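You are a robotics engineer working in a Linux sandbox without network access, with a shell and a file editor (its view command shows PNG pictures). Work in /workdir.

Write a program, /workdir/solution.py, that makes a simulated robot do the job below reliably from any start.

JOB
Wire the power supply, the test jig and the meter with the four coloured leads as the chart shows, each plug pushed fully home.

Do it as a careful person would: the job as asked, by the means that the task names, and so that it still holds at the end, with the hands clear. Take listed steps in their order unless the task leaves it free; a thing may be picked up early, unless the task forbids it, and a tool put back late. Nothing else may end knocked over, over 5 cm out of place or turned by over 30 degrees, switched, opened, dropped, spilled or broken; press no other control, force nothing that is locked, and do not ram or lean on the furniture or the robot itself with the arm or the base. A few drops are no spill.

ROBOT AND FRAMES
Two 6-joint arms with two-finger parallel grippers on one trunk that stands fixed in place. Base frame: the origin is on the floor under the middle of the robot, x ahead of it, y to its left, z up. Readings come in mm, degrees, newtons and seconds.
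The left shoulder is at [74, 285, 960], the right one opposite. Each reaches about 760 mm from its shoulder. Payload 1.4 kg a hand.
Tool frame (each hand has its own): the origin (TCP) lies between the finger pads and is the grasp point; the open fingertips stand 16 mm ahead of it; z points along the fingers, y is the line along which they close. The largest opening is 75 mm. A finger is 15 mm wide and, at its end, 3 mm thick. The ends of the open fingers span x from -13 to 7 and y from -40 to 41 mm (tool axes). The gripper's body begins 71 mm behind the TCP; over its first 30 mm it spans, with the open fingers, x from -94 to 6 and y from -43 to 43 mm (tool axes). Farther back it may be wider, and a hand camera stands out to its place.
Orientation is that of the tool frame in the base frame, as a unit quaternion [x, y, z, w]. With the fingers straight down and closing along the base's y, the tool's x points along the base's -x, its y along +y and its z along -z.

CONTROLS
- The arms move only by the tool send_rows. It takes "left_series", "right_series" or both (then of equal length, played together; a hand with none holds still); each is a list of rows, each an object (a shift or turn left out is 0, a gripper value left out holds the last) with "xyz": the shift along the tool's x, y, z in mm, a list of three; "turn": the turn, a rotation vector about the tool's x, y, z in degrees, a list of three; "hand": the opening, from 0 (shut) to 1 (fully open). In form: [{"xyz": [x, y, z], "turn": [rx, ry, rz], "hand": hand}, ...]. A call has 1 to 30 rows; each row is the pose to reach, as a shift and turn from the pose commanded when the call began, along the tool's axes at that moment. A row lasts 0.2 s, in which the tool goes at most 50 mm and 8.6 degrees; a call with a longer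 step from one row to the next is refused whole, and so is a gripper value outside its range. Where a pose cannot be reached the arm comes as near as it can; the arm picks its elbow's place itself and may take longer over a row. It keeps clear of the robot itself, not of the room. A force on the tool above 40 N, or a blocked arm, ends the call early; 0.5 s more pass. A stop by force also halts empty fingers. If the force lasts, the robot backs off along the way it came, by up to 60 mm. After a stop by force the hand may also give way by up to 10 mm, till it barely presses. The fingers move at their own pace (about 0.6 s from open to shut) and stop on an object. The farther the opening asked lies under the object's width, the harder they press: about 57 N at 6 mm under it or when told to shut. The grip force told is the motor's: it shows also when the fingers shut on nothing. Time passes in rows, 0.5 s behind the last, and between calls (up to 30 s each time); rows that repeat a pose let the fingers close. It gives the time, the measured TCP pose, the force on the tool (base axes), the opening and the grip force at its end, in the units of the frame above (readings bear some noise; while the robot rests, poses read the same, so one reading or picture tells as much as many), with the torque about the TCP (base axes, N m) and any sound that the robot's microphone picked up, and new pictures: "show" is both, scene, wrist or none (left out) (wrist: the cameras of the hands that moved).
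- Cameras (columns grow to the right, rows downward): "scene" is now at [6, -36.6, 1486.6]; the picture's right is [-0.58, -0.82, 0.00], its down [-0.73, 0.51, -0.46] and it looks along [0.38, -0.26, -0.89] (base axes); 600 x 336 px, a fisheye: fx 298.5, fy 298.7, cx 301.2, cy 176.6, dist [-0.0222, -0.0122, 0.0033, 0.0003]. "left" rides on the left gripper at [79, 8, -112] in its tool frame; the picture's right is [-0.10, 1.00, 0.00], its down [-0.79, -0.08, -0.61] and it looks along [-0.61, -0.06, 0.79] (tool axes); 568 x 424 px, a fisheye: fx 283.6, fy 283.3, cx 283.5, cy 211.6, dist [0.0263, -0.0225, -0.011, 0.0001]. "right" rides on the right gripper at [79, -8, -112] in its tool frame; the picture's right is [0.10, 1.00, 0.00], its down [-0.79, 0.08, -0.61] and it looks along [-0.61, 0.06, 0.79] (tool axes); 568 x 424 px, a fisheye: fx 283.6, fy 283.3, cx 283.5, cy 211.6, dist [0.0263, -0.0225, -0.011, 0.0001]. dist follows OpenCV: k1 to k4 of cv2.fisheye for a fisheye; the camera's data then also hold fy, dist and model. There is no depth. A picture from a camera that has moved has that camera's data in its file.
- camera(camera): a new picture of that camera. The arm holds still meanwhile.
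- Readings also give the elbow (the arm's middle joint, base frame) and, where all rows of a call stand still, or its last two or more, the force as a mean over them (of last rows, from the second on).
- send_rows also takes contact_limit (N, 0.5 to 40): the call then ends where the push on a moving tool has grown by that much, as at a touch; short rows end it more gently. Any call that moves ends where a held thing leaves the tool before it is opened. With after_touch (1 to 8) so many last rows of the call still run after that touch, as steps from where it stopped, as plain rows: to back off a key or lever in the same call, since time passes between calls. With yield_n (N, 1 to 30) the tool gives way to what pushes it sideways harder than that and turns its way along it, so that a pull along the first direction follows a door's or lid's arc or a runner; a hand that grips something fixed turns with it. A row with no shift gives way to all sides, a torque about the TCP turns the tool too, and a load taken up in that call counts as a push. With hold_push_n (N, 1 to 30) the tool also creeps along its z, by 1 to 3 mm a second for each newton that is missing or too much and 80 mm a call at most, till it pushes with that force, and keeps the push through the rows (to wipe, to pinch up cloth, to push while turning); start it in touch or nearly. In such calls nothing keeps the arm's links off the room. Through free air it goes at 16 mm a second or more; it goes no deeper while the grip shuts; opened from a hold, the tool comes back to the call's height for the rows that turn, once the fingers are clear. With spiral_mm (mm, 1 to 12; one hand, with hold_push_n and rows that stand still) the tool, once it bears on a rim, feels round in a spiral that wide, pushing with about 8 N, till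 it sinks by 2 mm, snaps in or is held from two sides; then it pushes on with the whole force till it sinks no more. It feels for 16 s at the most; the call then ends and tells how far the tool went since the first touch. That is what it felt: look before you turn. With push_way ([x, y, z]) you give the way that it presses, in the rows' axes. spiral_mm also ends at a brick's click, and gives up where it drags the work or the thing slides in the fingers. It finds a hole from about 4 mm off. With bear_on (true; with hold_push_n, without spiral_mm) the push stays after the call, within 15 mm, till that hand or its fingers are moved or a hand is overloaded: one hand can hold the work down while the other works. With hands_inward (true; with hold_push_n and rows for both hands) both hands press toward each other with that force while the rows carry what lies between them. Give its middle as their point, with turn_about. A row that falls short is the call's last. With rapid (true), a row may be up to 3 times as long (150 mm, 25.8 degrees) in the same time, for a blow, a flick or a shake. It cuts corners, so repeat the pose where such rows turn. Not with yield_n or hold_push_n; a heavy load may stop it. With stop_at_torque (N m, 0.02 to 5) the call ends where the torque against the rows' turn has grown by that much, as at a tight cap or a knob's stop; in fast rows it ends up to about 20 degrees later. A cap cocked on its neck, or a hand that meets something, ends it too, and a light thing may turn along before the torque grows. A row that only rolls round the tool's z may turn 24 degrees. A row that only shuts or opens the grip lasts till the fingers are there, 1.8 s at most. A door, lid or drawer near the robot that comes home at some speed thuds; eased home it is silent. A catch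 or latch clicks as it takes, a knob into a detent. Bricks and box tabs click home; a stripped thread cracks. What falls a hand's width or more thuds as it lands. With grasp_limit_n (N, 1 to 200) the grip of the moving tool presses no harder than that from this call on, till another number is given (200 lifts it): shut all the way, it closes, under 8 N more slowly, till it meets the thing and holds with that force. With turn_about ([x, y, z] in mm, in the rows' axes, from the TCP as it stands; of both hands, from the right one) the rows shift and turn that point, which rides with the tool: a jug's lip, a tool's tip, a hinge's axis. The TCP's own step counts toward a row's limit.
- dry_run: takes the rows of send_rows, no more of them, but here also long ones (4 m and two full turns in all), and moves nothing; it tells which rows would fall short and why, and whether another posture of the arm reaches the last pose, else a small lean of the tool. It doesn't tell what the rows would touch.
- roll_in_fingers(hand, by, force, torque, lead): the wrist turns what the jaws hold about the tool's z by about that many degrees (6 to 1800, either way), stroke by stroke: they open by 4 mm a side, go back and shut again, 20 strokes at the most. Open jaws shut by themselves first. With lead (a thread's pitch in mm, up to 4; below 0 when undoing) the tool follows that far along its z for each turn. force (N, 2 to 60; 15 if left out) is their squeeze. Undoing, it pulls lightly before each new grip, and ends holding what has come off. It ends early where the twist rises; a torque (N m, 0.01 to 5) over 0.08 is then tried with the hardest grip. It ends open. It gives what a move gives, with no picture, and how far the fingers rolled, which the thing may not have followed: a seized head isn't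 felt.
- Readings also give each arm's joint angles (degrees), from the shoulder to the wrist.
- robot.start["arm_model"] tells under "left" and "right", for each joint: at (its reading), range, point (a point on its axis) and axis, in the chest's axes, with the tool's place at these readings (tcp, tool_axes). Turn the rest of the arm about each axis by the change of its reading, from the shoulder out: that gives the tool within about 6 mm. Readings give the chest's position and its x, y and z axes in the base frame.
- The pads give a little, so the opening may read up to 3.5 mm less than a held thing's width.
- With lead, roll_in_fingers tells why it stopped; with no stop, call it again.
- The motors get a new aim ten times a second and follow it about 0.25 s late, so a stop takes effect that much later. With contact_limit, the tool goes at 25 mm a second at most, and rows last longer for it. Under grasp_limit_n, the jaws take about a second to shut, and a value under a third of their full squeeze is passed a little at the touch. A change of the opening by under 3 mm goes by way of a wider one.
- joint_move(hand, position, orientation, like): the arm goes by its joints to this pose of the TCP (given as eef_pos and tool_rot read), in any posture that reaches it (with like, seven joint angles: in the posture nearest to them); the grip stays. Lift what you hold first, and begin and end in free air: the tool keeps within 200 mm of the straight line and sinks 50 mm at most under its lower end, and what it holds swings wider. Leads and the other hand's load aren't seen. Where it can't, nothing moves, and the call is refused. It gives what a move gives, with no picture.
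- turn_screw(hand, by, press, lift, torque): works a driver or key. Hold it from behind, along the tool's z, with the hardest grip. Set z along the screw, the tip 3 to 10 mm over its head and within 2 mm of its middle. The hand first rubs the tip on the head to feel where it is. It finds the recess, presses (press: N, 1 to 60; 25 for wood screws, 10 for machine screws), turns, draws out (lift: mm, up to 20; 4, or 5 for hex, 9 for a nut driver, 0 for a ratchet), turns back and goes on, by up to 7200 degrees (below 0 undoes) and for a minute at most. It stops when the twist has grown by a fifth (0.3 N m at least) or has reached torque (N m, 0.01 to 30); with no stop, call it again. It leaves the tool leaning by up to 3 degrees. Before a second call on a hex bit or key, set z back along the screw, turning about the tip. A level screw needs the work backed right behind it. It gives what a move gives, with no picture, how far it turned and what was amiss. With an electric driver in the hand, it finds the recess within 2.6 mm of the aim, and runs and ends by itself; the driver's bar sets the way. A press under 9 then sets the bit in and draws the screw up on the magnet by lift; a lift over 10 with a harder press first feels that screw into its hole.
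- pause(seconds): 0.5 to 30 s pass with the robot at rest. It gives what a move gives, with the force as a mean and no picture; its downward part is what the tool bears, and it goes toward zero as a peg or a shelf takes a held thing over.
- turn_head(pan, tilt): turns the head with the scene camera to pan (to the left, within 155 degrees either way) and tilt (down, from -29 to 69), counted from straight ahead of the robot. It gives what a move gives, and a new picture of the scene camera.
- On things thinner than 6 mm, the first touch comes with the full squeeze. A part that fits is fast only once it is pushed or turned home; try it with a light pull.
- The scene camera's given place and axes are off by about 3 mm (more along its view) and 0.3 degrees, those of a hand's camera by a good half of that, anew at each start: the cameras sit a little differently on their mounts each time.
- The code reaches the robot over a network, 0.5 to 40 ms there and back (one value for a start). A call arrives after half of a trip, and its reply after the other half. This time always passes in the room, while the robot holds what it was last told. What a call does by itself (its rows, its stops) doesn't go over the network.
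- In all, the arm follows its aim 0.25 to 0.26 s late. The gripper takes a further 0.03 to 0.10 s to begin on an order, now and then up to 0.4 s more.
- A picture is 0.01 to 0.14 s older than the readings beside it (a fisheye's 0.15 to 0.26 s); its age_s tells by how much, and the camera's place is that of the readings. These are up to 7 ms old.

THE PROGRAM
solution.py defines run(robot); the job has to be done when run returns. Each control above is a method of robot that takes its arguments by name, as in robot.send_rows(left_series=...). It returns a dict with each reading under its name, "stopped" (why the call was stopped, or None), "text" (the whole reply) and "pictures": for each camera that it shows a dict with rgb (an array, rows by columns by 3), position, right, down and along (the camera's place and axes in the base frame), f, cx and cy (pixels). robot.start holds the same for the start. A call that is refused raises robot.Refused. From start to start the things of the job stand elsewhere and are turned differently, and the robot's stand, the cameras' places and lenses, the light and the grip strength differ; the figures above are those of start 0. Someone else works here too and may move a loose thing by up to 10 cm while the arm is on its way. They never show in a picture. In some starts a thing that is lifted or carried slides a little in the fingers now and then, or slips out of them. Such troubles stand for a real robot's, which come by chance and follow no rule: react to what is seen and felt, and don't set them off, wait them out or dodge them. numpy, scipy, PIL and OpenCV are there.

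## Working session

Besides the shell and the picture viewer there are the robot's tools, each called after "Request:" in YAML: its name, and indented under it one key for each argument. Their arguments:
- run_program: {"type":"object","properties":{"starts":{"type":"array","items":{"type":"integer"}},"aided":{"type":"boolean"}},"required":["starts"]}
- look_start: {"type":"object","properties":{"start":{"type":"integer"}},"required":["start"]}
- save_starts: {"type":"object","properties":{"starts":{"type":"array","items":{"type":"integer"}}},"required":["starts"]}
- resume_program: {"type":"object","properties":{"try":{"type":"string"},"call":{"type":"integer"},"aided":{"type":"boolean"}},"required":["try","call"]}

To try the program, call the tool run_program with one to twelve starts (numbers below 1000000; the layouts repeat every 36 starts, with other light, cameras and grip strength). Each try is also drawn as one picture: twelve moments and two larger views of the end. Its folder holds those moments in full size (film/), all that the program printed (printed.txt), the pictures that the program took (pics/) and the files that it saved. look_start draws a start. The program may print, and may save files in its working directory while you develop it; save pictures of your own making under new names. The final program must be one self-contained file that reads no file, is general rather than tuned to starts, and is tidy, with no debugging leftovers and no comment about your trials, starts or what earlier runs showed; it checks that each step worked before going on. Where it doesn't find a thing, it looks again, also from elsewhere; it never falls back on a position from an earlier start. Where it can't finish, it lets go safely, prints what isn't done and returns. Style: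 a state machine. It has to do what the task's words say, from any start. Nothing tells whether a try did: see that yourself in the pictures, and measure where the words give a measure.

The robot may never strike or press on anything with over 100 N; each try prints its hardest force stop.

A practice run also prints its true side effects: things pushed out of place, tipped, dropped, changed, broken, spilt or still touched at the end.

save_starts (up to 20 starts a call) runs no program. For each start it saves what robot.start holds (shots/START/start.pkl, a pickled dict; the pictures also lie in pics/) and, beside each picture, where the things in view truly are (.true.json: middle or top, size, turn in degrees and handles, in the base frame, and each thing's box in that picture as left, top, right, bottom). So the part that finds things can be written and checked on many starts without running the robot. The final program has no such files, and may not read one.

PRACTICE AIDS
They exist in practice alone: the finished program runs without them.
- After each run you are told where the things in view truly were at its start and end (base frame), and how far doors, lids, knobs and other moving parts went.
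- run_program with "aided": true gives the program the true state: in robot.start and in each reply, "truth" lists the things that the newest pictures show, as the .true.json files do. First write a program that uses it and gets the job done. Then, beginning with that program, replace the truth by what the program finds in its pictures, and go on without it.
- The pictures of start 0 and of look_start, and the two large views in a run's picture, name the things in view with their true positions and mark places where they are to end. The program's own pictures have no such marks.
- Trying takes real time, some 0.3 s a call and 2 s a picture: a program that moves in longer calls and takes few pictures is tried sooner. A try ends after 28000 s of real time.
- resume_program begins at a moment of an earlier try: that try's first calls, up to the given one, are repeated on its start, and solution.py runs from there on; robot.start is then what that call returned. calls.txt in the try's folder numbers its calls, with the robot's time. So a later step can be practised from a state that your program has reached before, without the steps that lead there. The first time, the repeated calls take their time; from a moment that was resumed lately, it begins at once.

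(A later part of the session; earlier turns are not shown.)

```bash
cd /workdir && sed -n 1,420p src/50_job.py
```

```text
# --------------------------------------------------------------------------- the job

WIRING = {"black": ("0 V", "IN -"), "red": ("24 V", "IN +"), "blue": ("C", "COM"), "yellow": ("A", "VOLT")}
ROLL = {"24 V": math.radians(42), "COM": math.radians(42)}    # the hand leans aside from the knobs over these
HOME_GAP = 0.4        # a plug that stands out less than this is home, even if it was not heard to snap in
LOOSE_GAP = 2.5       # one that stands out more is not home, even if it was
EMPTY_GAP = 10.0      # a socket whose ring shows this far is empty
LEAD_SPAN = 270.0     # how far a plug may be set down from the socket that holds its twin
GRIP = Pose((-BODY_LENGTH - 1.5, 0.0, 10.8), tool_axes(0.0, math.radians(48)))    # the tool in the plug's frame
FLAT_GRIP = Pose((-BODY_LENGTH - 3.5, 0.0, 8.5), tool_axes(0.0, math.radians(54)))
PINCH_PLACES = ((-13.0, HALF_WIDTH), (-6.0, HALF_WIDTH), (-20.0, HALF_WIDTH),     # along the plug, and its half width
                (0.0, HALF_WIDTH), (-36.0, 3.5), (-47.0, 2.5), (-58.0, 2.5))
PINCH_AXES = [(heading, math.radians(lean), math.radians(roll))
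              for roll in (0, 25, -25) for lean in (10, -12, 28, 45) for heading in (0.0, math.pi)]
STEEP_AXES = PINCH_AXES[:4]    # only these catch a bare lead
PINCH_FORCE = 18.0    # firm on a plug, gentle on its lead
BESIDE_PLUG, WIDE_OF_PLUG = lanes(-44, 14, 9.5, 14.5), lanes(-44, 14, 9.5, 21)
AROUND_PLUG, BEHIND_PLUG = lanes(-52, 20, 0.5, 22), lanes(-80, -26, 0.5, 12)
HAND = np.array([(x, side * y, z) for side in (-1, 1) for x, y, z in (    # its corners, in tool axes
    (7, 15, 16), (-13, 15, 10), (-35, 22, -14), (-58, 30, -38), (-99, 30, -50), (-94, 43, -71), (-45, 43, -71),
    (6, 43, -71), (50, 28, -100), (100, 32, -100), (100, 32, -135), (-142, 35, -144), (-10, 35, -210))], float)
AIM_POINT = np.array([-4.5, 0.2, 0.8])    # for the pin's tip, in the socket's frame
SIDESTEPS = ((0, 0), (0, -0.8), (0, 0), (1.0, -0.5), (-1.0, -0.5),    # of that point, sideways and up, after misses
             (0, 1.3), (0, -2.0), (1.7, 0.5), (-1.7, 0.5))
COVERED = 14    # square millimetres of lead beside a plug that are in the way of the fingers


def mouth_of(socket):
    """The frame of a plug whose body's front stands in the plane of the fronts before this socket."""
    return Pose(socket_at(socket), rot(ROLL.get(socket, 0.0) * EX))


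def overheads(point, eye):
    """Tool poses from which a camera at this eye looks down on a point of the bench, the steepest first."""
    for lean, tilt, height in ((-8, 12, 140), (0, 17, 125), (10, 25, 105), (15, 33, 85), (22, 43, 70), (32, 52, 55)):
        axes = tool_axes(0.0, math.radians(lean))
        ahead, _, up = axes @ eye
        behind = (height + up) * math.tan(math.radians(tilt)) + ahead
        yield Pose((min(point[0], -50.0) - behind, point[1], height), axes)


def pinch_at(along, half, heading, lean, roll):
    """A grip from above on a part of this half width, with the fingertips near the bench, in the plug's frame."""
    height = max(half - 3.5, 0.0) + 7 * abs(math.sin(lean)) + 12 * abs(math.sin(roll)) - HALF_WIDTH
    return Pose((along, 0.0, height), rot(roll * EX) @ tool_axes(heading, lean)) @ Pose(-16 * EZ)


def keeps_clear(pose):
    """Whether a hand at this pose stays off the instruments and the things beside them."""
    x, y, z = pose(HAND).T
    beside = np.abs(y) > 400
    return not ((x > np.where(beside, -35, -20)) & (z < np.where(beside, 75, 135))).any()


class State(enum.Enum):
    (START, CALIBRATE, SURVEY, SEARCH, CHOOSE, AIM, SHIFT, GRASP, CLEAR, LIFT, MEASURE, APPROACH, CATCH, PRESS,
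     WITHDRAW, PUT_DOWN, RELEASE, CHECK, REGRASP, INSPECT, FAULT, FINISH, DONE) = range(23)


class Job:
    """Wires one plug at a time. Each state is a method that does its step, checks it and names the next state."""

    def __init__(self, robot):
        self.link = Link(robot)
        self.bench = None                        # the bench frame in the base frame
        self.loose = {}                          # for each colour, the plugs last seen lying on the bench
        self.latched = set()                     # sockets at which a plug was heard to snap in
        self.seated = set()                      # sockets whose plug is home
        self.stuck = set()                       # sockets whose plug would not go home
        self.regrasps = collections.Counter()
        self.inspected = {}                      # for each socket, how many plugs had come loose by its last look
        self.missed = collections.Counter()      # pinches that caught nothing, by socket and place along the plug
        self.setbacks = []                       # colour and place of each plug with which a step failed
        self.rounds = collections.Counter()      # visits of each state in all
        self.tries = collections.Counter()       # and for the present plug

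        self.colour = self.socket = self.arm = None
        self.mouth = None                        # the frame of the present socket
        self.plug = self.view = None             # where the present plug lies, and the picture that shows it
        self.caught = self.held = None           # its pose in the tool's frame, as grasped and as measured
        self.seen = np.zeros(3)                  # where its pin's tip was last seen before the socket
        self.allowance = np.zeros(3)             # what is added to the aim to make up for the arm's lag
        self.gap = None                          # how far it stands out of the socket

    def run(self):
        state = State.START
        while state is not State.DONE:
            try:
                state = self.step(state)
            except (self.link.robot.Refused, ArithmeticError, LookupError, ValueError, cv2.error) as error:
                print(f"{state.name} failed: {error}")
                state = State.DONE if state is State.FINISH else State.FAULT

    def step(self, state):
        self.rounds[state] += 1
        self.tries[state] += 1
        return getattr(self, state.name.lower())()

    # ---- helpers

    def open_sockets(self, colour):
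        return [name for name in WIRING[colour] if name not in self.seated | self.stuck]

    def setback(self, why):
        print(f"{self.colour} plug for {self.socket}: {why}")
        self.setbacks.append((self.colour, self.plug(BODY_CENTRE)))

    def setbacks_at(self, colour, plug):
        centre = plug(BODY_CENTRE)
        return sum(other == colour and np.linalg.norm(place - centre) < 30 for other, place in self.setbacks)

    def arms_by_side(self, point):
        return sorted(self.link.arms, key=lambda arm: -arm.sign * self.bench(point)[1])

    def park(self):
        for arm in self.link.arms:
            arm.park()

    def look_from(self, arms, poses):
        """Yields each of these arms and its picture from each of the poses that it reaches."""
        for arm in arms:
            for pose in poses(arm):
                if keeps_clear(pose) and arm.reaches([pose]) and arm.travel(pose, opening=30):
                    yield arm, arm.look()

    def look_down(self, point, arms):
        return next(self.look_from(arms, lambda arm: overheads(point, arm.mount.p)), (None, None))

    def gap_at(self, socket, arms, enough):
        """How far the plug in a socket stands out, or None if that cannot be seen. A bad result gets a second look."""
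        place = socket_at(socket)
        poses = [Pose(place + shift, tool_axes(0.0, math.radians(lean)))
                 for shift, lean in (((-75, 0, 75), 10), ((-85, 0, 50), 20), ((-95, 0, 35), 30))]
        gaps = []
        for _, view in self.look_from(arms, lambda arm: poses):
            gap = seat_gap(view, socket, ROLL.get(socket, 0.0))
            gaps += [] if gap is None else [gap]
            if len(gaps) == 2 or min(gaps, default=math.inf) < enough:
                break
        return min(gaps, default=None)

    def head_view(self, pan=0.0, tilt=55.0):
        return View(self.link.call("turn_head", pan=pan, tilt=tilt)["pictures"]["scene"])

    def plugs_in(self, view, colour, least):
        return [plug for score, plug in find_plugs(view, colour, self.bench) if score > least]

    def plug_near(self, point, views):
        """The present colour's plug near a point, from the first of these pictures that shows one there."""
        for view in filter(None, views):
            for plug in self.plugs_in(view, self.colour, 0.38):
                if np.linalg.norm(plug(BODY_CENTRE) - point) < 70:
                    return laid_flat(fit_plug(view, self.colour, plug, spread((3, 3, 0.7), (3, 3, 6)))[0])
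        return None

    def can_serve(self, arm):
        return arm.reaches([self.mouth @ GRIP.shifted((-70.0, 0.0, 50.0)), self.mouth @ GRIP.shifted(20 * EX)])

    def can_take(self, arm, plug, spare=4.0):
        poses = [raised(plug @ GRIP, height) for height in (90, 45, 0)]
        return all(map(keeps_clear, poses)) and arm.reaches(poses, spare)

    def leads(self, spared=None):
        return lead_map(self.view, spared) * (self.view.blind == 0)

    def clutter(self, leads, pose, points):
        """How many of these points about a plug's pose are under some lead in the last picture from above."""
        return sample(leads, self.view.project(pose(points))).sum()

    def holding(self):
        return abs(self.arm.told("opening") - 2 * HALF_WIDTH) < 1.5

    def poised(self, tip):
        """The tool's pose that puts the held pin's tip at this place in the socket's frame."""
        return self.mouth @ Pose(np.asarray(tip) - PIN_TIP) @ self.held.inv()

    def tip(self, tool):
        """Where the held pin's tip is in the socket's frame."""
        return (self.mouth.inv() @ tool @ self.held)(PIN_TIP)

    def lean_on(self, force, advance):
        return self.arm.press(self.held(PIN_TIP), force, advance, self.poised(np.zeros(3)).R)

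    def let_go(self, arm, opening):
        arm.open(opening)
        arm.go(raised(arm.pose, 60), speed=80, free=False)
        arm.recover()

    def give_up(self, arm, opening, why):
        """Ends a failed try at a lying plug."""
        self.setback(why)
        self.let_go(arm, opening)
        return State.AIM if self.setbacks_at(self.colour, self.plug) % 2 else State.SURVEY

    def shifts(self):
        """Whether the plug is covered, and ways to better its place, the best first: where to pinch it, where to."""
        plug, leads, others = self.plug, self.leads(), self.leads(self.colour)
        covered = self.clutter(leads, plug, BESIDE_PLUG) > COVERED
        if covered:
            spots = [plug @ Pose((x, y, 0.0)) for x in (-65, -45, -20, 0, 20, 45, 65) for y in (-40, -20, 0, 20, 40)]
        else:
            headings = np.r_[heading_of(plug), np.radians(np.arange(-80, 81, 20))]
            spots = [lying(x, y, heading) for x in (-60, -85, -110, -135, -160)
                     for y in plug.p[1] + np.arange(-180, 181, 30) for heading in headings]
        anchors = [socket_at(name) for name in WIRING[self.colour] if name not in self.open_sockets(self.colour)]
        limit = max([LEAD_SPAN] + [np.linalg.norm(plug.p - anchor) + 20 for anchor in anchors])
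        options = []
        for spot in spots:
            within_span = all(np.linalg.norm(spot.p - anchor) < limit for anchor in anchors)
            if within_span and on_bench(spot([[25, 0, 0], [-60, 0, 0]]), self.bench).all():
                step = plug.step_to(spot)
                cost = self.clutter(others, spot, AROUND_PLUG) + 0.2 * np.linalg.norm(step[:2]) + 60 * abs(step[5])
                cost += 0.5 * max(360 - self.bench(spot.p)[0], 0)
                for along, half in PINCH_PLACES:
                    fingers = lanes(along - 10, along + 10, half + 3, half + 11)
                    risk = 3 * self.clutter(leads, plug, fingers) + 12 * (half < HALF_WIDTH) + 0.1 * abs(along + 13)
                    risk += 100 * self.missed[self.socket, along]
                    if covered:
                        risk += sum(self.clutter(others, plug.moved(share * step), fingers) for share in (0.3, 0.6, 1))
                    options.append((cost + risk, (along, half), spot))
        return covered, [option[1:] for option in sorted(options, key=lambda option: option[0])]

    def plan_shift(self):
        """The best of these ways that an arm can take: the arm, the place and axes of its pinch, the lift, where to."""
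        covered, options = self.shifts()
        lift = 2.0 if covered else 45.0
        arms = sorted(self.link.arms, key=lambda arm: arm is not self.arm)

        @functools.cache
        def pinchable(arm, place, axes):
            pose = self.plug @ pinch_at(*place, *axes)
            return keeps_clear(pose) and arm.reaches([raised(pose, 70), pose])

        @functools.cache
        def takeable(spot):
            return covered or any(self.can_take(arm, spot, 9.0) and self.can_serve(arm) for arm in arms)

        for (place, spot), arm, axes in itertools.product(options, arms, PINCH_AXES):
            if (place[1] > 3 or axes in STEEP_AXES) and pinchable(arm, place, axes):
                grip = pinch_at(*place, *axes)
                way = [raised(self.plug @ grip, lift), raised(spot @ grip, lift), spot @ grip]
                if keeps_clear(way[-1]) and takeable(spot) and arm.reaches(way):
                    return arm, place, axes, lift, spot
        return None

    # ---- states: getting the bearings

    def start(self):
        """Finds the instruments with the head camera."""
        self.park()
        for pan, tilt in ((0, 55), (0, 47), (12, 58), (-12, 58), (0, 64)):
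            self.bench = locate_bench(self.head_view(pan, tilt))
            if self.bench is not None:
                for arm in self.link.arms:
                    arm.bench = self.bench
                return State.CALIBRATE
        print("The instruments were not found.")
        return State.FINISH

    def calibrate(self):
        """Shows each hand's camera the fronts from three places, so that its arm's model is right from the outset."""
        for arm in self.link.arms:
            fixes = 0
            for x, y, z, heading, lean in ((-150, 200, 130, 0, 30), (-110, 130, 90, 12, 45), (-120, 190, 80, -12, 45),
                                           (-140, 100, 140, 0, 30), (-130, 260, 110, -10, 35), (-130, 60, 90, 0, 40)):
                axes = tool_axes(math.radians(arm.sign * heading), math.radians(lean))
                arm.travel(Pose((x, arm.sign * y, z), axes))
                fixes += arm.look().located
                if fixes == 3:
                    break
            if fixes == 0:
                print(f"The {arm.side} hand's camera does not find the instruments.")
                return State.FINISH
        return State.SURVEY

    def survey(self):
        """Looks over the bench with the head camera for the plugs that are still to go in."""
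        colours = [colour for colour in WIRING if self.open_sockets(colour)]
        if not colours or self.rounds[State.SURVEY] > 30:
            return State.INSPECT
        self.park()
        view = self.head_view()
        view.pose = self.bench.inv() @ view.told
        self.loose = {}
        for colour in colours:
            plugs = [plug for plug in self.plugs_in(view, colour, 0.28) if self.setbacks_at(colour, plug) < 4]
            self.loose[colour] = plugs[:len(self.open_sockets(colour))]
        return State.CHOOSE if any(self.loose.values()) else State.SEARCH

    def search(self):
        """Goes over the bench with the hand cameras for plugs that the head does not see."""
        if self.rounds[State.SEARCH] > 4:
            return State.INSPECT
        colours = [colour for colour in WIRING if self.open_sockets(colour)]
        middle = np.mean([SOCKET_Y[name] for colour in colours for name in WIRING[colour]])
        places = [np.array([x, y, 0.0]) for x in (-60, -150, -240) for y in (-480, -290, -100, 100, 290, 480)]
        for place in sorted(places, key=lambda place: abs(place[1] - middle)):
            _, view = self.look_down(place, self.arms_by_side(place))
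            if view is not None:
                self.loose = {colour: self.plugs_in(view, colour, 0.42)[:1] for colour in colours}
                if any(self.loose.values()):
                    return State.CHOOSE
        return State.SURVEY

    def choose(self):
        """Picks the next plug and its socket: leads go in the chart's order, and a begun lead is finished first."""
        options = []
        for colour, plugs in self.loose.items():
            sockets = self.open_sockets(colour)
            plugs = sorted(plugs, key=lambda plug: -plug.p[1])
            if len(plugs) == 1:
                sockets = sorted(sockets, key=lambda name: abs(SOCKET_Y[name] - plugs[0].p[1]))
            for plug, socket in zip(plugs, sockets):
                spans = [np.linalg.norm(twin.p - socket_at(socket)) for twin in plugs if twin is not plug]
                cost = list(WIRING).index(colour) - max(spans, default=0) / 1000 - 5 * (len(sockets) == 1)
                options.append((cost + 4 * self.setbacks_at(colour, plug), colour, socket, plug))
        _, self.colour, self.socket, self.plug = min(options, key=lambda option: option[0])
        self.mouth = mouth_of(self.socket)
        self.arm = self.arms_by_side((self.plug.p + self.mouth.p) / 2)[0]
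        self.tries.clear()
        return State.AIM

    # ---- states: taking a plug

    def aim(self):
        """Looks at the chosen plug from close above, or else aslant, and decides whether it can be taken as it lies."""
        centre = self.plug(BODY_CENTRE)
        arms = sorted(self.link.arms, key=lambda arm: arm is not self.arm)
        arm, self.view = self.look_down(centre, arms) if self.tries[State.AIM] <= 8 else (None, None)
        if arm is None:
            self.setback("not reached")
            return State.SURVEY
        aslant = (self.look_down(centre + aside * EY, arms)[1] for aside in (170, -170))
        plug = self.plug_near(centre, itertools.chain([self.view], aslant))
        if plug is None:
            self.setback("not where it was seen")
            return State.SURVEY
        self.plug = plug
        if np.linalg.norm(self.plug(BODY_CENTRE) - centre) > 30:
            return State.AIM
        self.view.block(self.plug(BODY_BOUNDS))
        covered = self.clutter(self.leads(), self.plug, BESIDE_PLUG) > COVERED
        if covered and self.tries[State.SHIFT] < 3:
            return State.SHIFT
        for self.arm in arms:
            if self.can_serve(self.arm) and self.can_take(self.arm, self.plug):
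                return State.GRASP
        self.arm = arm
        return State.SHIFT

    def shift(self):
        """Moves a plug out from under another lead, or to where it can be taken from behind."""
        plan = self.plan_shift()
        if plan is None:
            self.setback("out of reach")
            return State.SURVEY
        arm, (along, half), axes, lift, spot = plan
        grip, opening = pinch_at(along, half, *axes), 2 * half + 12
        if not arm.travel(raised(self.plug @ grip, 18), opening=opening):
            return self.give_up(arm, opening, "the way to it is blocked")
        plug, share = fit_plug(arm.look(), self.colour, self.plug, spread((2, 3, 1), (2, 2, 3)), (7, 4, 2))
        if share > 0.5:
            self.plug = laid_flat(plug)
        begin, end = self.plug @ grip, spot @ grip
        if not arm.lower_to(begin):
            return self.give_up(arm, opening, "the way down is blocked")
        arm.shut(PINCH_FORCE)
        if arm.told("opening") < 1.5:
            self.missed[self.socket, along] += 1
            return self.give_up(arm, opening, "not pinched")
        floor = max(arm.pose.p[2] - begin.p[2], 0.0)
        arm.go(raised(begin, floor + lift), raised(end, floor + lift), raised(end, floor + 1.0), speed=70, free=False)
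        self.let_go(arm, opening)
        self.plug = spot
        return State.AIM

    def grasp(self):
        """Takes the plug from behind, by the sides of its body."""
        arm, grip = self.arm, Pose(-self.arm.middle * EY) @ GRIP
        opening, play = (30, 4.0) if self.clutter(self.leads(), self.plug, WIDE_OF_PLUG) < 10 else (21, 1.8)
        crossed = self.clutter(self.leads(self.colour), self.plug, BEHIND_PLUG) > 30
        if not arm.travel(raised(self.plug @ grip, 18), opening=opening):
            return self.give_up(arm, opening, "the way to it is blocked")
        plug, share = fit_plug(arm.look(), self.colour, self.plug, spread((0.7, 3, 2), (2, 2, 3)), (7, 4, 2))
        if share < 0.4:
            return State.AIM
        self.plug = laid_flat(plug)
        if not arm.lower_to(raised(self.plug @ grip, np.clip(plug.p[2] - HALF_WIDTH, -1.5, 2.5)), play):
            return self.give_up(arm, opening, "the way down is blocked")
        arm.shut()
        x, _, z = (GRIP @ arm.pose.inv() @ plug).p
        if not self.holding() or abs(x) > 7 or z < -7:
            return self.give_up(arm, opening, "not caught well")
        self.held = self.caught = GRIP.inv() @ Pose((x, arm.middle, z))
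        return State.CLEAR if crossed else State.LIFT

    def clear(self):
        """Draws the plug forward along the bench, so that a lead lying across its sleeve is not lifted with it."""
        arm = self.arm
        for length in (55, 40, 25, 12):
            pose = arm.pose.shifted(length * self.plug.R[:, 0] + 5 * EZ)
            if (pose @ self.held)(PIN_TIP)[0] < -20 and keeps_clear(pose) and arm.reaches([pose, raised(pose, 60)]):
                arm.go(raised(arm.pose, 4), pose, speed=40, free=False)
                break
        return State.LIFT

    def lift(self):
        """Lifts the plug off the bench."""
        if self.arm.go(raised(self.arm.pose, 60), speed=60, free=False) and self.holding():
            return State.MEASURE
        self.setback("not lifted")
        return State.PUT_DOWN

    # ---- states: plugging it in

    def measure(self):
        """Finds how the plug sits in the fingers, seen against the bare bench before its socket."""
        arm, aside = self.arm, 25.0 * (self.tries[State.MEASURE] % 3 - 1)
        nose_down = Pose(socket_at(self.socket) + (-100.0, aside, 8.0), rot(math.radians(28) * EY))
        stand = nose_down @ Pose(-PIN_TIP) @ GRIP
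```

```bash
cd /workdir && sed -n 420,600p src/50_job.py
```

```text
        stand = nose_down @ Pose(-PIN_TIP) @ GRIP
        if not (arm.go(raised(stand, 15), stand, speed=100) and self.holding()):
            self.setback("not carried to its socket")
            return State.PUT_DOWN
        view = arm.look()
        pose, _ = fit_held(view, self.colour, view.tool @ self.caught, np.array([0.9, 1.5, 3.5]))
        self.held = view.tool.inv() @ pose
        arm.middle = self.held.p[1]
        arm.go(self.poised((-35.0, 0.0, 1.5)), speed=80)
        arm.look()
        self.allowance = -0.8 * EZ
        return State.APPROACH

    def approach(self):
        """Brings the pin's tip before the hole, and comes anew until the hand's camera sees it in line."""
        arm = self.arm
        if self.tries[State.APPROACH] > 30:
            self.setback("the hole was not found")
            return State.PUT_DOWN
        aim = AIM_POINT + (0, *SIDESTEPS[self.tries[State.CATCH] % len(SIDESTEPS)])
        done = arm.go(self.poised(aim + self.allowance - 11 * EX), speed=30, free=False)
        if not (done and arm.go(self.poised(aim + self.allowance), speed=15) and self.holding()):
            self.setback("slipped")
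            return State.PUT_DOWN
        self.seen = self.tip(arm.look().tool)
        miss = self.seen - aim
        if (np.abs(miss[1:]) < np.array([0.8, 1.1]) + 0.04 * min(self.tries[State.APPROACH], 10)).all():
            return State.CATCH
        self.allowance = np.clip(self.allowance - 0.5 * miss, -3, 3)
        return State.APPROACH

    def catch(self):
        """Puts the pin's tip into the mouth of the hole. A tip that slides down the front has missed."""
        arm = self.arm
        arm.go(self.poised((6.0, *(self.seen + self.allowance)[1:])), speed=10, free=False)
        if self.holding() and self.tip(arm.pose)[2] > -2.2:
            return State.PRESS
        return State.WITHDRAW

    def press(self):
        """Pushes with a growing force until the plug snaps home."""
        snaps, depths = self.link.sounds["snap"], []
        for force in (3, 6, 8, 10, 12, 14, 16, 18, 20, 22):
            pushed = self.lean_on(force, 2.0)
            depth, _, height = self.tip(self.arm.pose)
            depths.append(depth)
            if self.link.sounds["snap"] > snaps:
                self.latched.add(self.socket)
                self.lean_on(10.0, 2.0)
                self.lean_on(2.0, 0.0)
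                return State.RELEASE
            beside_hole = force >= 10 and depth < min(depths[0] + 4, 13)
            if not pushed or height < -3.5 or beside_hole:
                break
        self.lean_on(0.0, 0.0)
        return State.RELEASE if self.tip(self.arm.pose)[0] > 10 else State.WITHDRAW

    def withdraw(self):
        """Draws a pin that has missed back from the front, for another try."""
        arm = self.arm
        for force in (-2, -4, -6):
            if self.holding() and self.tip(arm.pose)[0] > 5:
                self.lean_on(force, -2.0)
        if not self.holding() or self.tip(arm.pose)[0] > 7:
            self.lean_on(0.0, 0.0)
            return State.RELEASE
        arm.go(self.poised((-30.0, 0.0, 1.5)), speed=30, free=False)
        if self.tries[State.CATCH] >= len(SIDESTEPS):
            self.setback("the hole was not found")
            return State.PUT_DOWN
        return State.APPROACH if self.tries[State.CATCH] % 2 else State.MEASURE

    def put_down(self):
        """Lays whatever is in the fingers on the bench."""
        arm = self.arm
        if arm.told("opening") > 2:
            x, y, _ = (arm.pose @ self.held).p
            spot = lying(min(x, -80.0), y, 0.0) @ GRIP
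            arm.go(raised(spot, SOCKET_HEIGHT), raised(spot, 4.0), speed=60, free=False)
        arm.open(28)
        arm.go(arm.pose.shifted((-10.0, 0.0, 70.0)), speed=80, free=False)
        return State.SURVEY

    def release(self):
        """Opens the fingers and draws them away from the plug in its socket."""
        arm = self.arm
        arm.open(28)
        arm.go(*(arm.pose.shifted(self.mouth.R @ way) for way in ((-20, 0, 14), (-35, 0, 70))), speed=60, free=False)
        return State.CHECK

    def check(self):
        """Looks whether the plug that was let go is home."""
        latched = self.socket in self.latched
        limit = LOOSE_GAP if latched else HOME_GAP
        self.gap = self.gap_at(self.socket, sorted(self.link.arms, key=lambda arm: arm is not self.arm), limit)
        if latched if self.gap is None else self.gap < limit:
            self.seated.add(self.socket)
            return State.SURVEY
        return State.REGRASP

    def regrasp(self):
        """Takes hold again of a plug that stands in its socket but is not home."""
        arm, out = self.arm, self.gap or 0.0
        if out > LOOSE_GAP:
            self.latched.discard(self.socket)
        if out > EMPTY_GAP:
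            self.setback("not in its socket")
            return State.SURVEY
        self.regrasps[self.socket] += 1
        if self.regrasps[self.socket] > 3:
            self.stuck.add(self.socket)
            return State.SURVEY
        self.held = self.caught = FLAT_GRIP.inv() @ Pose(arm.middle * EY)
        grip = self.poised((PIN_LENGTH + HOME - out, 0.0, 0.0))
        arm.travel(grip.shifted(self.mouth.R @ (-30, 0, 25)), opening=28)
        arm.look()
        arm.go(grip.shifted(self.mouth.R @ (-10, 0, 8)), grip, speed=25, free=False)
        arm.shut()
        return State.PRESS if arm.told("opening") > 9 else State.RELEASE

    # ---- states: ending

    def inspect(self):
        """Looks at each plug once more. If one was heard to come loose, each is also pressed once more."""
        pops = self.link.sounds["pop"]
        due = [(colour, socket) for colour, sockets in WIRING.items() for socket in sockets
               if socket in self.seated and self.inspected.get(socket) != pops]
        if not due or self.rounds[State.INSPECT] > 30:
            return State.FINISH
        self.colour, self.socket = due[0]
        self.inspected[self.socket] = pops
        self.mouth, arms = mouth_of(self.socket), self.arms_by_side(socket_at(self.socket))
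        self.gap = self.gap_at(self.socket, arms, LOOSE_GAP)
        if not pops and (self.gap or 0.0) < LOOSE_GAP:
            return State.INSPECT
        self.seated.remove(self.socket)
        self.arm = arms[0]
        self.tries.clear()
        return State.REGRASP

    def fault(self):
        """Gets back to a known state after a step broke off."""
        if self.bench is None or self.rounds[State.FAULT] > 4:
            return State.FINISH
        return State.PUT_DOWN if self.held is not None and self.holding() else State.SURVEY

    def finish(self):
        """Tells what is not done and takes both hands clear."""
        for colour, sockets in WIRING.items():
            for socket in sockets:
                if socket not in self.seated:
                    print(f"Not done: the {colour} lead is not home in {socket}.")
        for arm in self.link.arms:
            if arm.told("opening") < 20:
                arm.open(28)
        self.park()
        return State.DONE


def run(robot):
    Job(robot).run()
```

```bash
cd /workdir && cat src/40_arm.py
```

```text
# --------------------------------------------------------------------------- the arms

JOINTS = [0, 1, 3, 4, 5, 6]    # the readings list a third joint that never turns
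FULL_OPENING = 75.0
FULL_GRIP = 200.0    # lifts any limit on the grip's force
STIFFNESS = np.array([80e3, 80e3, 80e3, 10e3, 10e3, 10e3])    # N mm to a radian
FINGER = np.array([(9, 0, 19), (9, 7, 19), (-4, 0, 19), (-11, 0, 8), (-58, 0, -38),    # its corners, in tool axes
                   (9, 26, -45), (9, 26, -70)], float)
LEAST_ELBOW = math.radians(40)    # a straighter arm is not where its readings say
BODY_ROOM = 21.0    # mm that the hand keeps from the trunk
ROW_MM, ROW_ANGLE, MAX_ROWS = 45.0, math.radians(8.0), 30


def tool_axes(heading, lean):
    """Tool axes with the fingers leaning forward from straight down toward a heading, both in radians."""
    return rot(heading * EZ) @ rot(-lean * EY) @ np.diag([-1.0, 1.0, -1.0])


def raised(pose, height):
    return pose.shifted(height * EZ)


class Chain:
    """The kinematics of one arm as its motors read it, in the base frame."""

    def __init__(self, start, side):
        model = start["arm_model"][side]
        chest = Pose(start["chest position"], orthonormal(np.array(start["chest axes"], float).T))
        self.home = np.radians(model["at"])[JOINTS]
        self.limits = np.radians(model["range"])[JOINTS]
        self.points = chest(model["point"])[JOINTS]
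        self.axes = unit(np.array(model["axis"], float)[JOINTS] @ chest.R.T)
        self.tool = chest @ Pose(model["tcp"], orthonormal(np.array(model["tool_axes"], float).T))

    def forward(self, joints):
        """The tool's pose and its Jacobian."""
        link, axes, points = Pose(), [], []
        for axis, point, angle in zip(self.axes, self.points, joints - self.home):
            axes.append(link.R @ axis)
            points.append(link(point))
            turn = rot(axis * angle)
            link = link @ Pose(point - turn @ point, turn)
        tool = link @ self.tool
        return tool, np.vstack([np.cross(axes, tool.p - np.array(points)).T, np.array(axes).T])

    def clip(self, joints):
        return np.clip(joints, self.limits[:, 0] + 0.05, self.limits[:, 1] - 0.05)

    def inverse(self, goal, joints):
        """The joint angles, near these, that put the tool at a pose."""
        weight = np.repeat([1.0, 200.0], 3)
        for _ in range(30):
            tool, jacobian = self.forward(joints)
            jacobian = jacobian * weight[:, None]
            step = np.linalg.solve(jacobian.T @ jacobian + 4 * np.eye(6), jacobian.T @ (weight * tool.step_to(goal)))
            largest = np.abs(step).max()
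            joints = joints + step * min(1.0, 0.3 / max(largest, 1e-9))
            if largest < 1e-5:
                break
        return joints


class Friction:
    """Estimates, joint by joint, how far the command must lead the joint for it to move either way."""

    GAIN = 0.04

    def __init__(self):
        self.bias = np.radians([0.0, -0.2, -0.2, -0.12, 0.0, 0.0])
        self.band = np.radians([0.38, 1.38, 0.98, 0.9, 0.75, 0.66])

    def lead(self, ways):
        return self.bias + ways * self.band

    def learn(self, ways, lag):
        """Takes in the lag after a free move that ended with the joints going these ways."""
        surprise = np.abs(ways) * np.clip(lag - self.lead(ways), -0.5 * self.band, 0.5 * self.band)
        self.bias = self.bias + self.GAIN * surprise
        self.band = self.band + self.GAIN * surprise * ways


class Arm:
    """One arm, steered in the bench frame by a model that every hand picture of the fronts corrects.

    The model's errors are: joint zeros, joint play, the arm's mount and the tool's mount.
    """

    DOUBT = np.r_[np.radians([2.0] * 6), np.radians([0.15] + [0.06] * 5), spread(8.0, 0.5), spread(4.0, 1.5)]
    SCATTER = spread(0.5, (0.1, 0.15, 0.1))

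    def __init__(self, link, side):
        self.link, self.side = link, side
        self.sign = 1.0 if side == "left" else -1.0
        self.chain = Chain(link.reply, side)
        self.friction = Friction()
        self.bench = Pose()
        self.errors = np.zeros(24)
        self.covariance = np.diag(self.DOUBT ** 2)
        self.slack = np.zeros(6)
        self.middle = 0.0    # where the fingers meet along the y of the tool, as its camera has it
        self.joints = self._read_joints()
        self.command, self.adrift, self.parked = self.reading, False, False
        self.mount = self.reading.inv() @ View(link.reply["pictures"][side]).told

    # ---- readings

    def told(self, name):
        return self.link.reply[f"{self.side}_{name}"]

    @property
    def reading(self):
        return Pose(self.told("eef_pos"), Rotation.from_quat(self.told("tool_rot")).as_matrix())

    @property
    def other(self):
        return next(arm for arm in self.link.arms if arm is not self)

    @property
    def lag(self):
        """How far each joint trails its command."""
        return self.chain.inverse(self.command, self.joints) - self.joints

    def _read_joints(self):
        return self.chain.inverse(self.reading, np.radians(self.told("joint angles"))[JOINTS])

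    def refresh(self):
        """Takes in new readings, and notes at which end of its play each joint now stands."""
        joints = self._read_joints()
        play = np.maximum(self.errors[6:12], math.radians(0.05))
        self.slack = np.clip(self.slack + (joints - self.joints) / play, -1, 1)
        self.joints = joints

    # ---- the corrected model

    def true_pose(self, joints, slack=0.0, errors=None):
        """Where the tool truly is in the bench frame when the joints read these angles."""
        errors = self.errors if errors is None else errors
        tool, _ = self.chain.forward(joints + errors[:6] - slack * errors[6:12])
        return Pose().moved(errors[12:18]) @ self.bench.inv() @ tool @ Pose().moved(errors[18:])

    @property
    def pose(self):
        return self.true_pose(self.joints, self.slack)

    def joints_for(self, pose, near=None):
        """What the joints have to read for the tool to be truly at this pose."""
        errors = self.errors
        tool = self.bench @ Pose().moved(errors[12:18]).inv() @ pose @ Pose().moved(errors[18:]).inv()
        return self.chain.inverse(tool, (self.joints if near is None else near) + errors[:6]) - errors[:6]

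    def look(self):
        """A hand picture with the camera's pose as found from the fronts, or else as the model has it."""
        view = View(self.link.call("camera", camera=self.side)["pictures"][self.side])
        view.pose = self.pose @ self.mount
        probe = 1e-3 * self.DOUBT
        jacobian = np.stack([view.pose.step_to(self.true_pose(self.joints, self.slack, self.errors + d) @ self.mount)
                             for d in np.diag(probe)], axis=1) / probe
        doubt = jacobian @ self.covariance @ jacobian.T + np.diag(self.SCATTER ** 2)
        sigma = np.sqrt(np.diag(doubt))
        fix = None
        if sigma[:3].max() < 2.0:
            fix = track_fronts(view, view.pose, view.pose, 2 * sigma)
        if fix is None or fix.ring_points < 40 or not fix.sound:
            fix = locate_hand_camera(view, sigma + spread(2.0, 0.5))
        view.located = fix is not None
        if view.located:
            noise = np.linalg.inv(fix.information + np.diag(spread(30.0, 10.0) ** -2.0))
            surprise = view.pose.step_to(fix.pose)
            weighted = np.linalg.solve(doubt + noise, surprise)
            gain = self.covariance @ jacobian.T
            self.errors = self.errors + gain @ weighted
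            self.covariance = (self.covariance - gain @ np.linalg.solve(doubt + noise, gain.T)
                               + np.diag((0.01 * self.DOUBT) ** 2))
            view.pose = view.pose.moved(doubt @ weighted)
        view.tool = view.pose @ self.mount.inv()
        for side in (-1, 1):
            view.block(view.tool((FINGER + self.told("opening") / 2 * EY) * [1, side, 1]))
        return view

    # ---- moving

    def rows(self, commands):
        steps = [self.command.inv() @ command for command in commands]
        return [{"xyz": step.p.tolist(), "turn": np.degrees(rotvec(step.R)).tolist()} for step in steps]

    def reaches(self, poses, spare=4.0):
        """Whether the arm can go through these poses with so many degrees to spare in each joint.

        The other arm makes room for that.
        """
        away = self.bench(poses[0].p) - self.chain.points[0]
        joints = np.r_[math.atan2(away[1], away[0]) * self.chain.axes[0, 2], np.radians([40, 80, 40, 90, 0])]
        commands = []
        for pose in poses:
            joints = self.joints_for(pose, joints)
            room = np.abs(joints[:, None] - self.chain.limits).min() * (self.chain.clip(joints) == joints).all()
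            if room < math.radians(spare) or np.linalg.norm(self.true_pose(joints).p - pose.p) > 1.0:
                return False
            if joints[2] < LEAST_ELBOW:
                return False
            commands.append(self.chain.forward(joints)[0])
        commands += [command.shifted(-(BODY_ROOM + spare) * EX) for command in commands]
        self.other.park()
        return "fall short" not in self.link.call("dry_run", **{f"{self.side}_series": self.rows(commands)})["text"]

    def send(self, commands, opening=None, **options):
        """Plays commanded poses, given in the base frame. Tells whether they ran to their end."""
        steps = []
        for goal in commands:
            last = steps[-1] if steps else self.command
            step = last.step_to(goal)
            count = math.ceil(max(np.linalg.norm(step[:3]) / ROW_MM, np.linalg.norm(step[3:]) / ROW_ANGLE, 1e-6))
            steps += [last.moved(step * k / count) for k in range(1, count + 1)]
        for first in range(0, len(steps), MAX_ROWS):
            batch = steps[first:first + MAX_ROWS]
            rows = self.rows(batch)
            if opening is not None:
                rows = [dict(row, hand=opening / FULL_OPENING) for row in rows]
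            reply = self.link.call("send_rows", **{f"{self.side}_series": rows}, **options)
            self.command = batch[-1]
            if reply["stopped"]:
                for arm in self.link.arms:
                    arm.command, arm.adrift = arm.reading, True
                return False
            if "out of reach" in reply["text"]:
                self.command, self.adrift = self.reading, True
                return False
        return True

    def follow(self, path, opening=None, rest=2, free=True, **options):
        """Takes the joints along a path. The command leads each joint by its friction."""
        steps = np.diff([self.joints] + list(path), axis=0)
        ways = np.zeros_like(steps)
        ahead = np.cumsum(steps[::-1], axis=0)[::-1]
        for k in range(len(steps)):
            window = ahead[k] - (ahead[k + 4] if k + 4 < len(steps) else 0)
            ways[k] = np.where(np.abs(window) > math.radians(0.03), np.sign(window), ways[k - 1])
        leads = [self.friction.lead(way) for way in ways]
        aims = [joints + lead for joints, lead in zip(path, leads)]
        change = leads[0] - self.lag
        if np.abs(change).max() > math.radians(0.3):
            slack = np.clip(change, -0.3 * self.friction.band, 0.3 * self.friction.band)
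            aims = [self.joints + leads[0] - slack, (self.joints + aims[0] + leads[0] - slack) / 2] + aims
        done = self.send([self.chain.forward(aim)[0] for aim in aims + aims[-1:] * rest], opening, **options)
        if done and free and rest and not self.adrift:
            travel = np.where(ways == ways[-1], steps, 0).sum(axis=0)
            self.friction.learn(ways[-1] * (np.abs(travel) > math.radians(0.5)), self.lag)
        return done

    def route(self, poses, speed):
        """Joint angles, row by row, along straight lines through these poses, easing off at the end."""
        poses = [self.pose] + list(poses)
        steps = [a.step_to(b) for a, b in zip(poses, poses[1:])]
        lengths = [max(np.linalg.norm(step[:3]), 400 * np.linalg.norm(step[3:]), 1e-6) for step in steps]
        marks = np.r_[0, np.cumsum(lengths)]
        places, stride = [marks[-1]], min(0.2 * speed, marks[-1] / 8, 4.0)
        while places[0] > 1.3 * stride:
            places.insert(0, places[0] - stride)
            stride = min(0.2 * speed, 2 * stride)
        path = []
        for place in places:
            k = min(np.searchsorted(marks, place), len(steps)) - 1
            pose = poses[k].moved(steps[k] * (place - marks[k]) / lengths[k])
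            path.append(self.chain.clip(self.joints_for(pose, path[-1] if path else None)))
        return path

    def go(self, *poses, speed=150.0, **options):
        """Moves the tool along straight lines through poses in the bench frame, at speed mm a second."""
        path = self.route(poses, speed)
        slack, last = self.slack, self.joints - self.slack * self.errors[6:12]
        for k, joints in enumerate(path):
            slack = np.where(np.abs(joints - last) > math.radians(0.004), np.sign(joints - last), slack)
            path[k], last = joints + slack * self.errors[6:12], joints
        return self.follow(path, **options)

    def park(self):
        """Takes the empty hand up and aside, out of the way of the other arm and of the head's view."""
        if not self.parked:
            rest = self.bench.inv() @ Pose((200.0, self.sign * 520.0, 1000.0), tool_axes(self.sign * 0.8, 0.0))
            climb = rest.p[2] - 110 - self.pose.p[2]
            if climb > 10:
                self.go(raised(self.pose, climb))
            self.go(rest, speed=200)
            self.recover()
            self.parked = True

    def travel(self, pose, **options):
        """Takes the empty hand to a pose by way of the free air above it."""
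        self.other.park()
        way = [raised(end, 110 - end.p[2]) for end in (self.pose, pose) if end.p[2] < 70]
        self.parked = False
        done = self.go(*way, pose, speed=180, **options)
        self.recover()
        return done

    def lower_to(self, goal, play=1.8, tries=4):
        """Comes down onto a pose, or stays where the fingers meet the bench or a lead a little above it.

        After a miss the hand rises a little and comes down again with the miss allowed for.
        """
        allowance, ahead = np.zeros(3), unit(np.cross(goal.R[:, 1], EZ))
        unloaded, highest = self.told("ft_force")[2], goal.p[2] + 6.5
        for attempt in range(tries):
            if attempt:
                self.go(goal.shifted(allowance + 12 * EZ), speed=30, free=False)
            done = self.go(goal.shifted(allowance), speed=25, free=False)
            miss = self.pose.p - goal.p
            push = self.told("ft_force")[2] - unloaded
            if (push > 3 or not done) and goal.p[2] + 1.8 < self.pose.p[2] < highest:
                goal, allowance[2], miss[2] = raised(goal, miss[2]), 0.0, 0.0
            excess = (np.abs([miss @ ahead, miss @ goal.R[:, 1], miss[2]]) / (2.5, play, 1.8)).max()
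            if not done or (excess < 1 and push < 6):
                break
            allowance = np.clip(allowance - 0.6 * miss, (-5, -5, -2.5), 5)
        return excess < 2.5

    def jacobian(self, point):
        """How a point of the tool and the tool's axes move in the bench frame with each joint."""
        tool, jacobian = self.chain.forward(self.joints + self.errors[:6])
        jacobian[:3] += np.cross(jacobian[3:].T, tool.R @ point).T
        return np.vstack([self.bench.R.T @ jacobian[:3], self.bench.R.T @ jacobian[3:]])

    def load(self, force, point):
        """How far the command must lead the joints for a point of the tool to push with this force."""
        return self.jacobian(point)[:3].T @ force / STIFFNESS

    def press(self, point, force, advance, axes):
        """Pushes along the bench's x with a point of the tool, ready to follow by advance mm, and keeps these axes."""
        ways = np.sign(np.linalg.solve(self.jacobian(point), np.r_[advance, np.zeros(5)]))
        aim = (self.joints_for(Pose(self.pose.p + advance * EX, axes))
               + self.friction.lead(ways) + self.load(force * EX, point))
        now = self.joints + self.lag
        count = 3 + int(np.abs(aim - now).max() / math.radians(3))
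        shares = np.minimum(np.arange(1, count + 3) / count, 1.0)
        return self.send([self.chain.forward(now + share * (aim - now))[0] for share in shares])

    def open(self, opening):
        self.send([self.command] * 4, opening)

    def shut(self, force=FULL_GRIP):
        """Shuts the fingers till they press with this force in N."""
        for _ in range(2):
            if self.send([self.command] * (6 if force == FULL_GRIP else 8), 0.0, grasp_limit_n=force):
                break

    def recover(self):
        """Makes the commanded pose known again after a call that fell short; the hand has to be in free air."""
        if self.adrift:
            pose = self.reading
            try:
                self.link.call("joint_move", hand=self.side, position=pose.p.tolist(),
                               orientation=Rotation.from_matrix(pose.R).as_quat().tolist())
                self.command, self.adrift = pose, False
            except self.link.robot.Refused:
                pass


class Link:
    """The way to the robot; it keeps the newest readings and counts the plugs' sounds."""

    def __init__(self, robot):
        self.robot, self.reply = robot, robot.start
        self.sounds = collections.Counter()
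        self.arms = [Arm(self, side) for side in ("left", "right")]

    def call(self, name, **arguments):
        reply = getattr(self.robot, name)(**arguments)
        if "left_eef_pos" in reply:
            self.reply = reply
            self.sounds.update(sound for sound in ("snap", "pop") if sound in str(reply.get("heard")))
            for arm in self.arms:
                arm.refresh()
        return reply
```

```bash
cd /workdir && cat src/37_seat.py src/35_held.py && sed -n 1,75p src/10_geometry.py
```

```text
def seat_gap(view, socket, roll):
    """How far a plug stands out from its home, by the white of the ring that shows over it in a view from above.

    An empty socket gives the ring's whole height, and a hidden ring gives None.
    """
    heights, across = np.arange(13.0, -13.0, -0.25), np.array([-4.0, -3.0, 3.0, 4.0])
    centre = socket_at(socket) + HOME * EX
    pixels = view.project(centre + heights[:, None, None] * EZ + across[:, None] * EY)
    white = sample(np.maximum(view.rgb.min(axis=2) - 0.25 * np.ptp(view.rgb, axis=2), 0), pixels).mean(axis=1)
    peak = np.where(np.abs(heights - 6) < 3.5, white, 0).argmax()
    floor = white[peak:].min()
    if not (view.located and view.shows(pixels).all() and white[peak] > 1.3 * floor + 4):
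        return None
    edge = heights[peak + np.argmax(white[peak:] < 0.6 * floor + 0.4 * white[peak])]
    top = (HALF_WIDTH - 3.5 * abs(math.sin(roll)) * (abs(roll) > 0.5)) / math.cos(roll)
    sight = view.pose.p - centre
    return (top - edge) * -sight[0] / sight[2]


# --------------------------------------------------------------------------- a plug in the fingers or in its socket

def held_edges():
    """The outline of a held plug in its own hand's camera: points, tangents and the ways into plug or finger.

    The edges are the top, the bottom, the two sides and, above the plug, the two sides of the gap between the fingers.
    """
    shares = np.linspace(-0.7, 0.7, 8)[:, None] * HALF_WIDTH
    corners = np.array([-0.8, -0.7, -0.6, -0.5, 0.5, 0.6, 0.7, 0.8])[:, None] * HALF_WIDTH
    rear, top, side = -BODY_LENGTH * EX, HALF_WIDTH * EZ, HALF_WIDTH * EY
    flank, gap = rear - 0.5 * top + 0.5 * shares * EZ, 1.5 * top + 0.3 * shares * EZ
    edges = ((top + shares * EY, EY, -EZ), (rear - top + corners * EY, EY, EZ),
             (flank + side, EZ, -EY), (flank - side, EZ, EY), (gap + side, EZ, EY), (gap - side, EZ, -EY))
    return tuple(np.array(column) for column in zip(*edges))


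HELD_POINTS, HELD_TANGENTS, HELD_INWARD = held_edges()
HELD_PIVOT = np.array([5.0 - BODY_LENGTH, 0.0, 0.0])


def slid(pose, change):
    """A plug's pose after it has slid sideways and upward by so many mm and nosed down by so many degrees."""
    turn = rot(math.radians(change[2]) * EY)
    return pose @ Pose(HELD_PIVOT - turn @ HELD_PIVOT + (0.0, change[0], change[1]), turn)


def held_outline(view, pose):
    """For each edge of a held plug: its pixels, its inward normals and how the pixels move as the plug slides."""
    points, shape = HELD_POINTS.reshape(-1, 3), HELD_POINTS.shape[:2] + (2,)
    tangents, inward = (np.repeat(ways, shape[1], axis=0) @ pose.R.T for ways in (HELD_TANGENTS, HELD_INWARD))
    pixels, normals = edge_normals(view, pose(points), tangents, inward)
    effects = np.array([view.project(slid(pose, change)(points)) - pixels for change in np.eye(3)])
    return pixels.reshape(shape), normals.reshape(shape), effects.reshape((3,) + shape)


def fit_held(view, colour, guess, sigma):
    """The pose of the plug between the fingers, near a guess, and how clearly its top and bottom show."""
    maps = colour_maps(view)
    image = maps[colour] + 0.3 * maps["black"]
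    trials = np.stack(np.meshgrid(*(np.linspace(-3, 3, count) for count in (13, 25, 25))), axis=-1).reshape(-1, 3)
    pixels, normals, effects = held_outline(view, guess)
    places = pixels + np.tensordot(trials * sigma, effects, 1)
    contrast = sample(image, places + 1.5 * normals) - sample(image, places - 1.5 * normals)
    merits = np.sqrt(np.clip(contrast, 0, 0.8)).mean(axis=2)
    best = (merits.sum(axis=1) - 0.015 * (trials ** 2).sum(axis=1)).argmax()
    pose = slid(guess, trials[best] * sigma)

    pixels, normals, effects = held_outline(view, pose)
    offsets = np.arange(-4, 4.1, 0.25)
    lines = pixels[:4, :, None] + offsets[:, None] * normals[:4, :, None]
    profiles = np.array([sample(layer, lines).mean(axis=1) for layer in np.moveaxis(view.rgb, -1, 0)])
    steepness = np.linalg.norm(gaussian_filter1d(profiles, 2.8, axis=2, order=1), axis=0)
    found = offsets[np.where(np.abs(offsets) < 1.6, steepness, 0).argmax(axis=1)]
    weights = np.minimum(merits[best, :4] / 0.5, 1.0) ** 2 / 0.3
    effects = (effects * normals).sum(axis=3).mean(axis=2).T[:4]
    change = np.linalg.lstsq(np.vstack([effects * weights[:, None], np.diag(1 / np.array([0.3, 0.4, 1.5]))]),
                             np.r_[found * weights, 0, 0, 0], rcond=None)[0]
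    return slid(pose, change), merits[best]


"""Wires the power supply, the test jig and the meter with the four leads, as the wiring chart shows.

The head camera finds the instruments and the loose plugs. The arms' own readings are too rough for the sockets, so
every hand picture of the instruments' fronts corrects a model of that arm. One plug at a time is then taken from
behind, measured in the fingers, aimed by eye and pressed with a growing force until it snaps home.

The state machine is the class Job at the end. Lengths are in mm, forces in N and angles in radians unless said.
"""

import collections
import enum
import functools
import itertools
import math

import cv2
import numpy as np
from scipy.ndimage import gaussian_filter1d, map_coordinates
from scipy.spatial.transform import Rotation

EX, EY, EZ = np.eye(3)


# --------------------------------------------------------------------------- geometry

def rot(vector):
    """Rotation matrix of a rotation vector in radians."""
    x, y, z = vector
    angle = math.sqrt(x * x + y * y + z * z)
    k = np.array([[0.0, -z, y], [z, 0.0, -x], [-y, x, 0.0]])
    if angle < 1e-8:
        return np.eye(3) + k
    return np.eye(3) + math.sin(angle) / angle * k + (1 - math.cos(angle)) / angle ** 2 * k @ k


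def rotvec(matrix):
    return Rotation.from_matrix(matrix).as_rotvec()


def unit(vectors):
    return vectors / np.maximum(np.linalg.norm(vectors, axis=-1, keepdims=True), 1e-12)


def orthonormal(matrix):
    u, _, vt = np.linalg.svd(matrix)
    return u @ vt


class Pose:
    """A rigid placement: position p in mm and axes R as columns."""

    def __init__(self, p=(0.0, 0.0, 0.0), R=None):
        self.p = np.array(p, float)
        self.R = np.eye(3) if R is None else np.array(R, float)

    def __matmul__(self, other):
        return Pose(self.p + self.R @ other.p, self.R @ other.R)

    def __call__(self, points):
        return np.asarray(points, float) @ self.R.T + self.p

    def inv(self):
        return Pose(-self.R.T @ self.p, self.R.T)

    def moved(self, step):
        """Shifted by step[:3] and turned about its own origin by step[3:], both in the outer axes."""
        return Pose(self.p + step[:3], rot(step[3:]) @ self.R)

    def shifted(self, shift):
        return Pose(self.p + shift, self.R)

    def step_to(self, other):
        return np.r_[other.p - self.p, rotvec(other.R @ self.R.T)]
```

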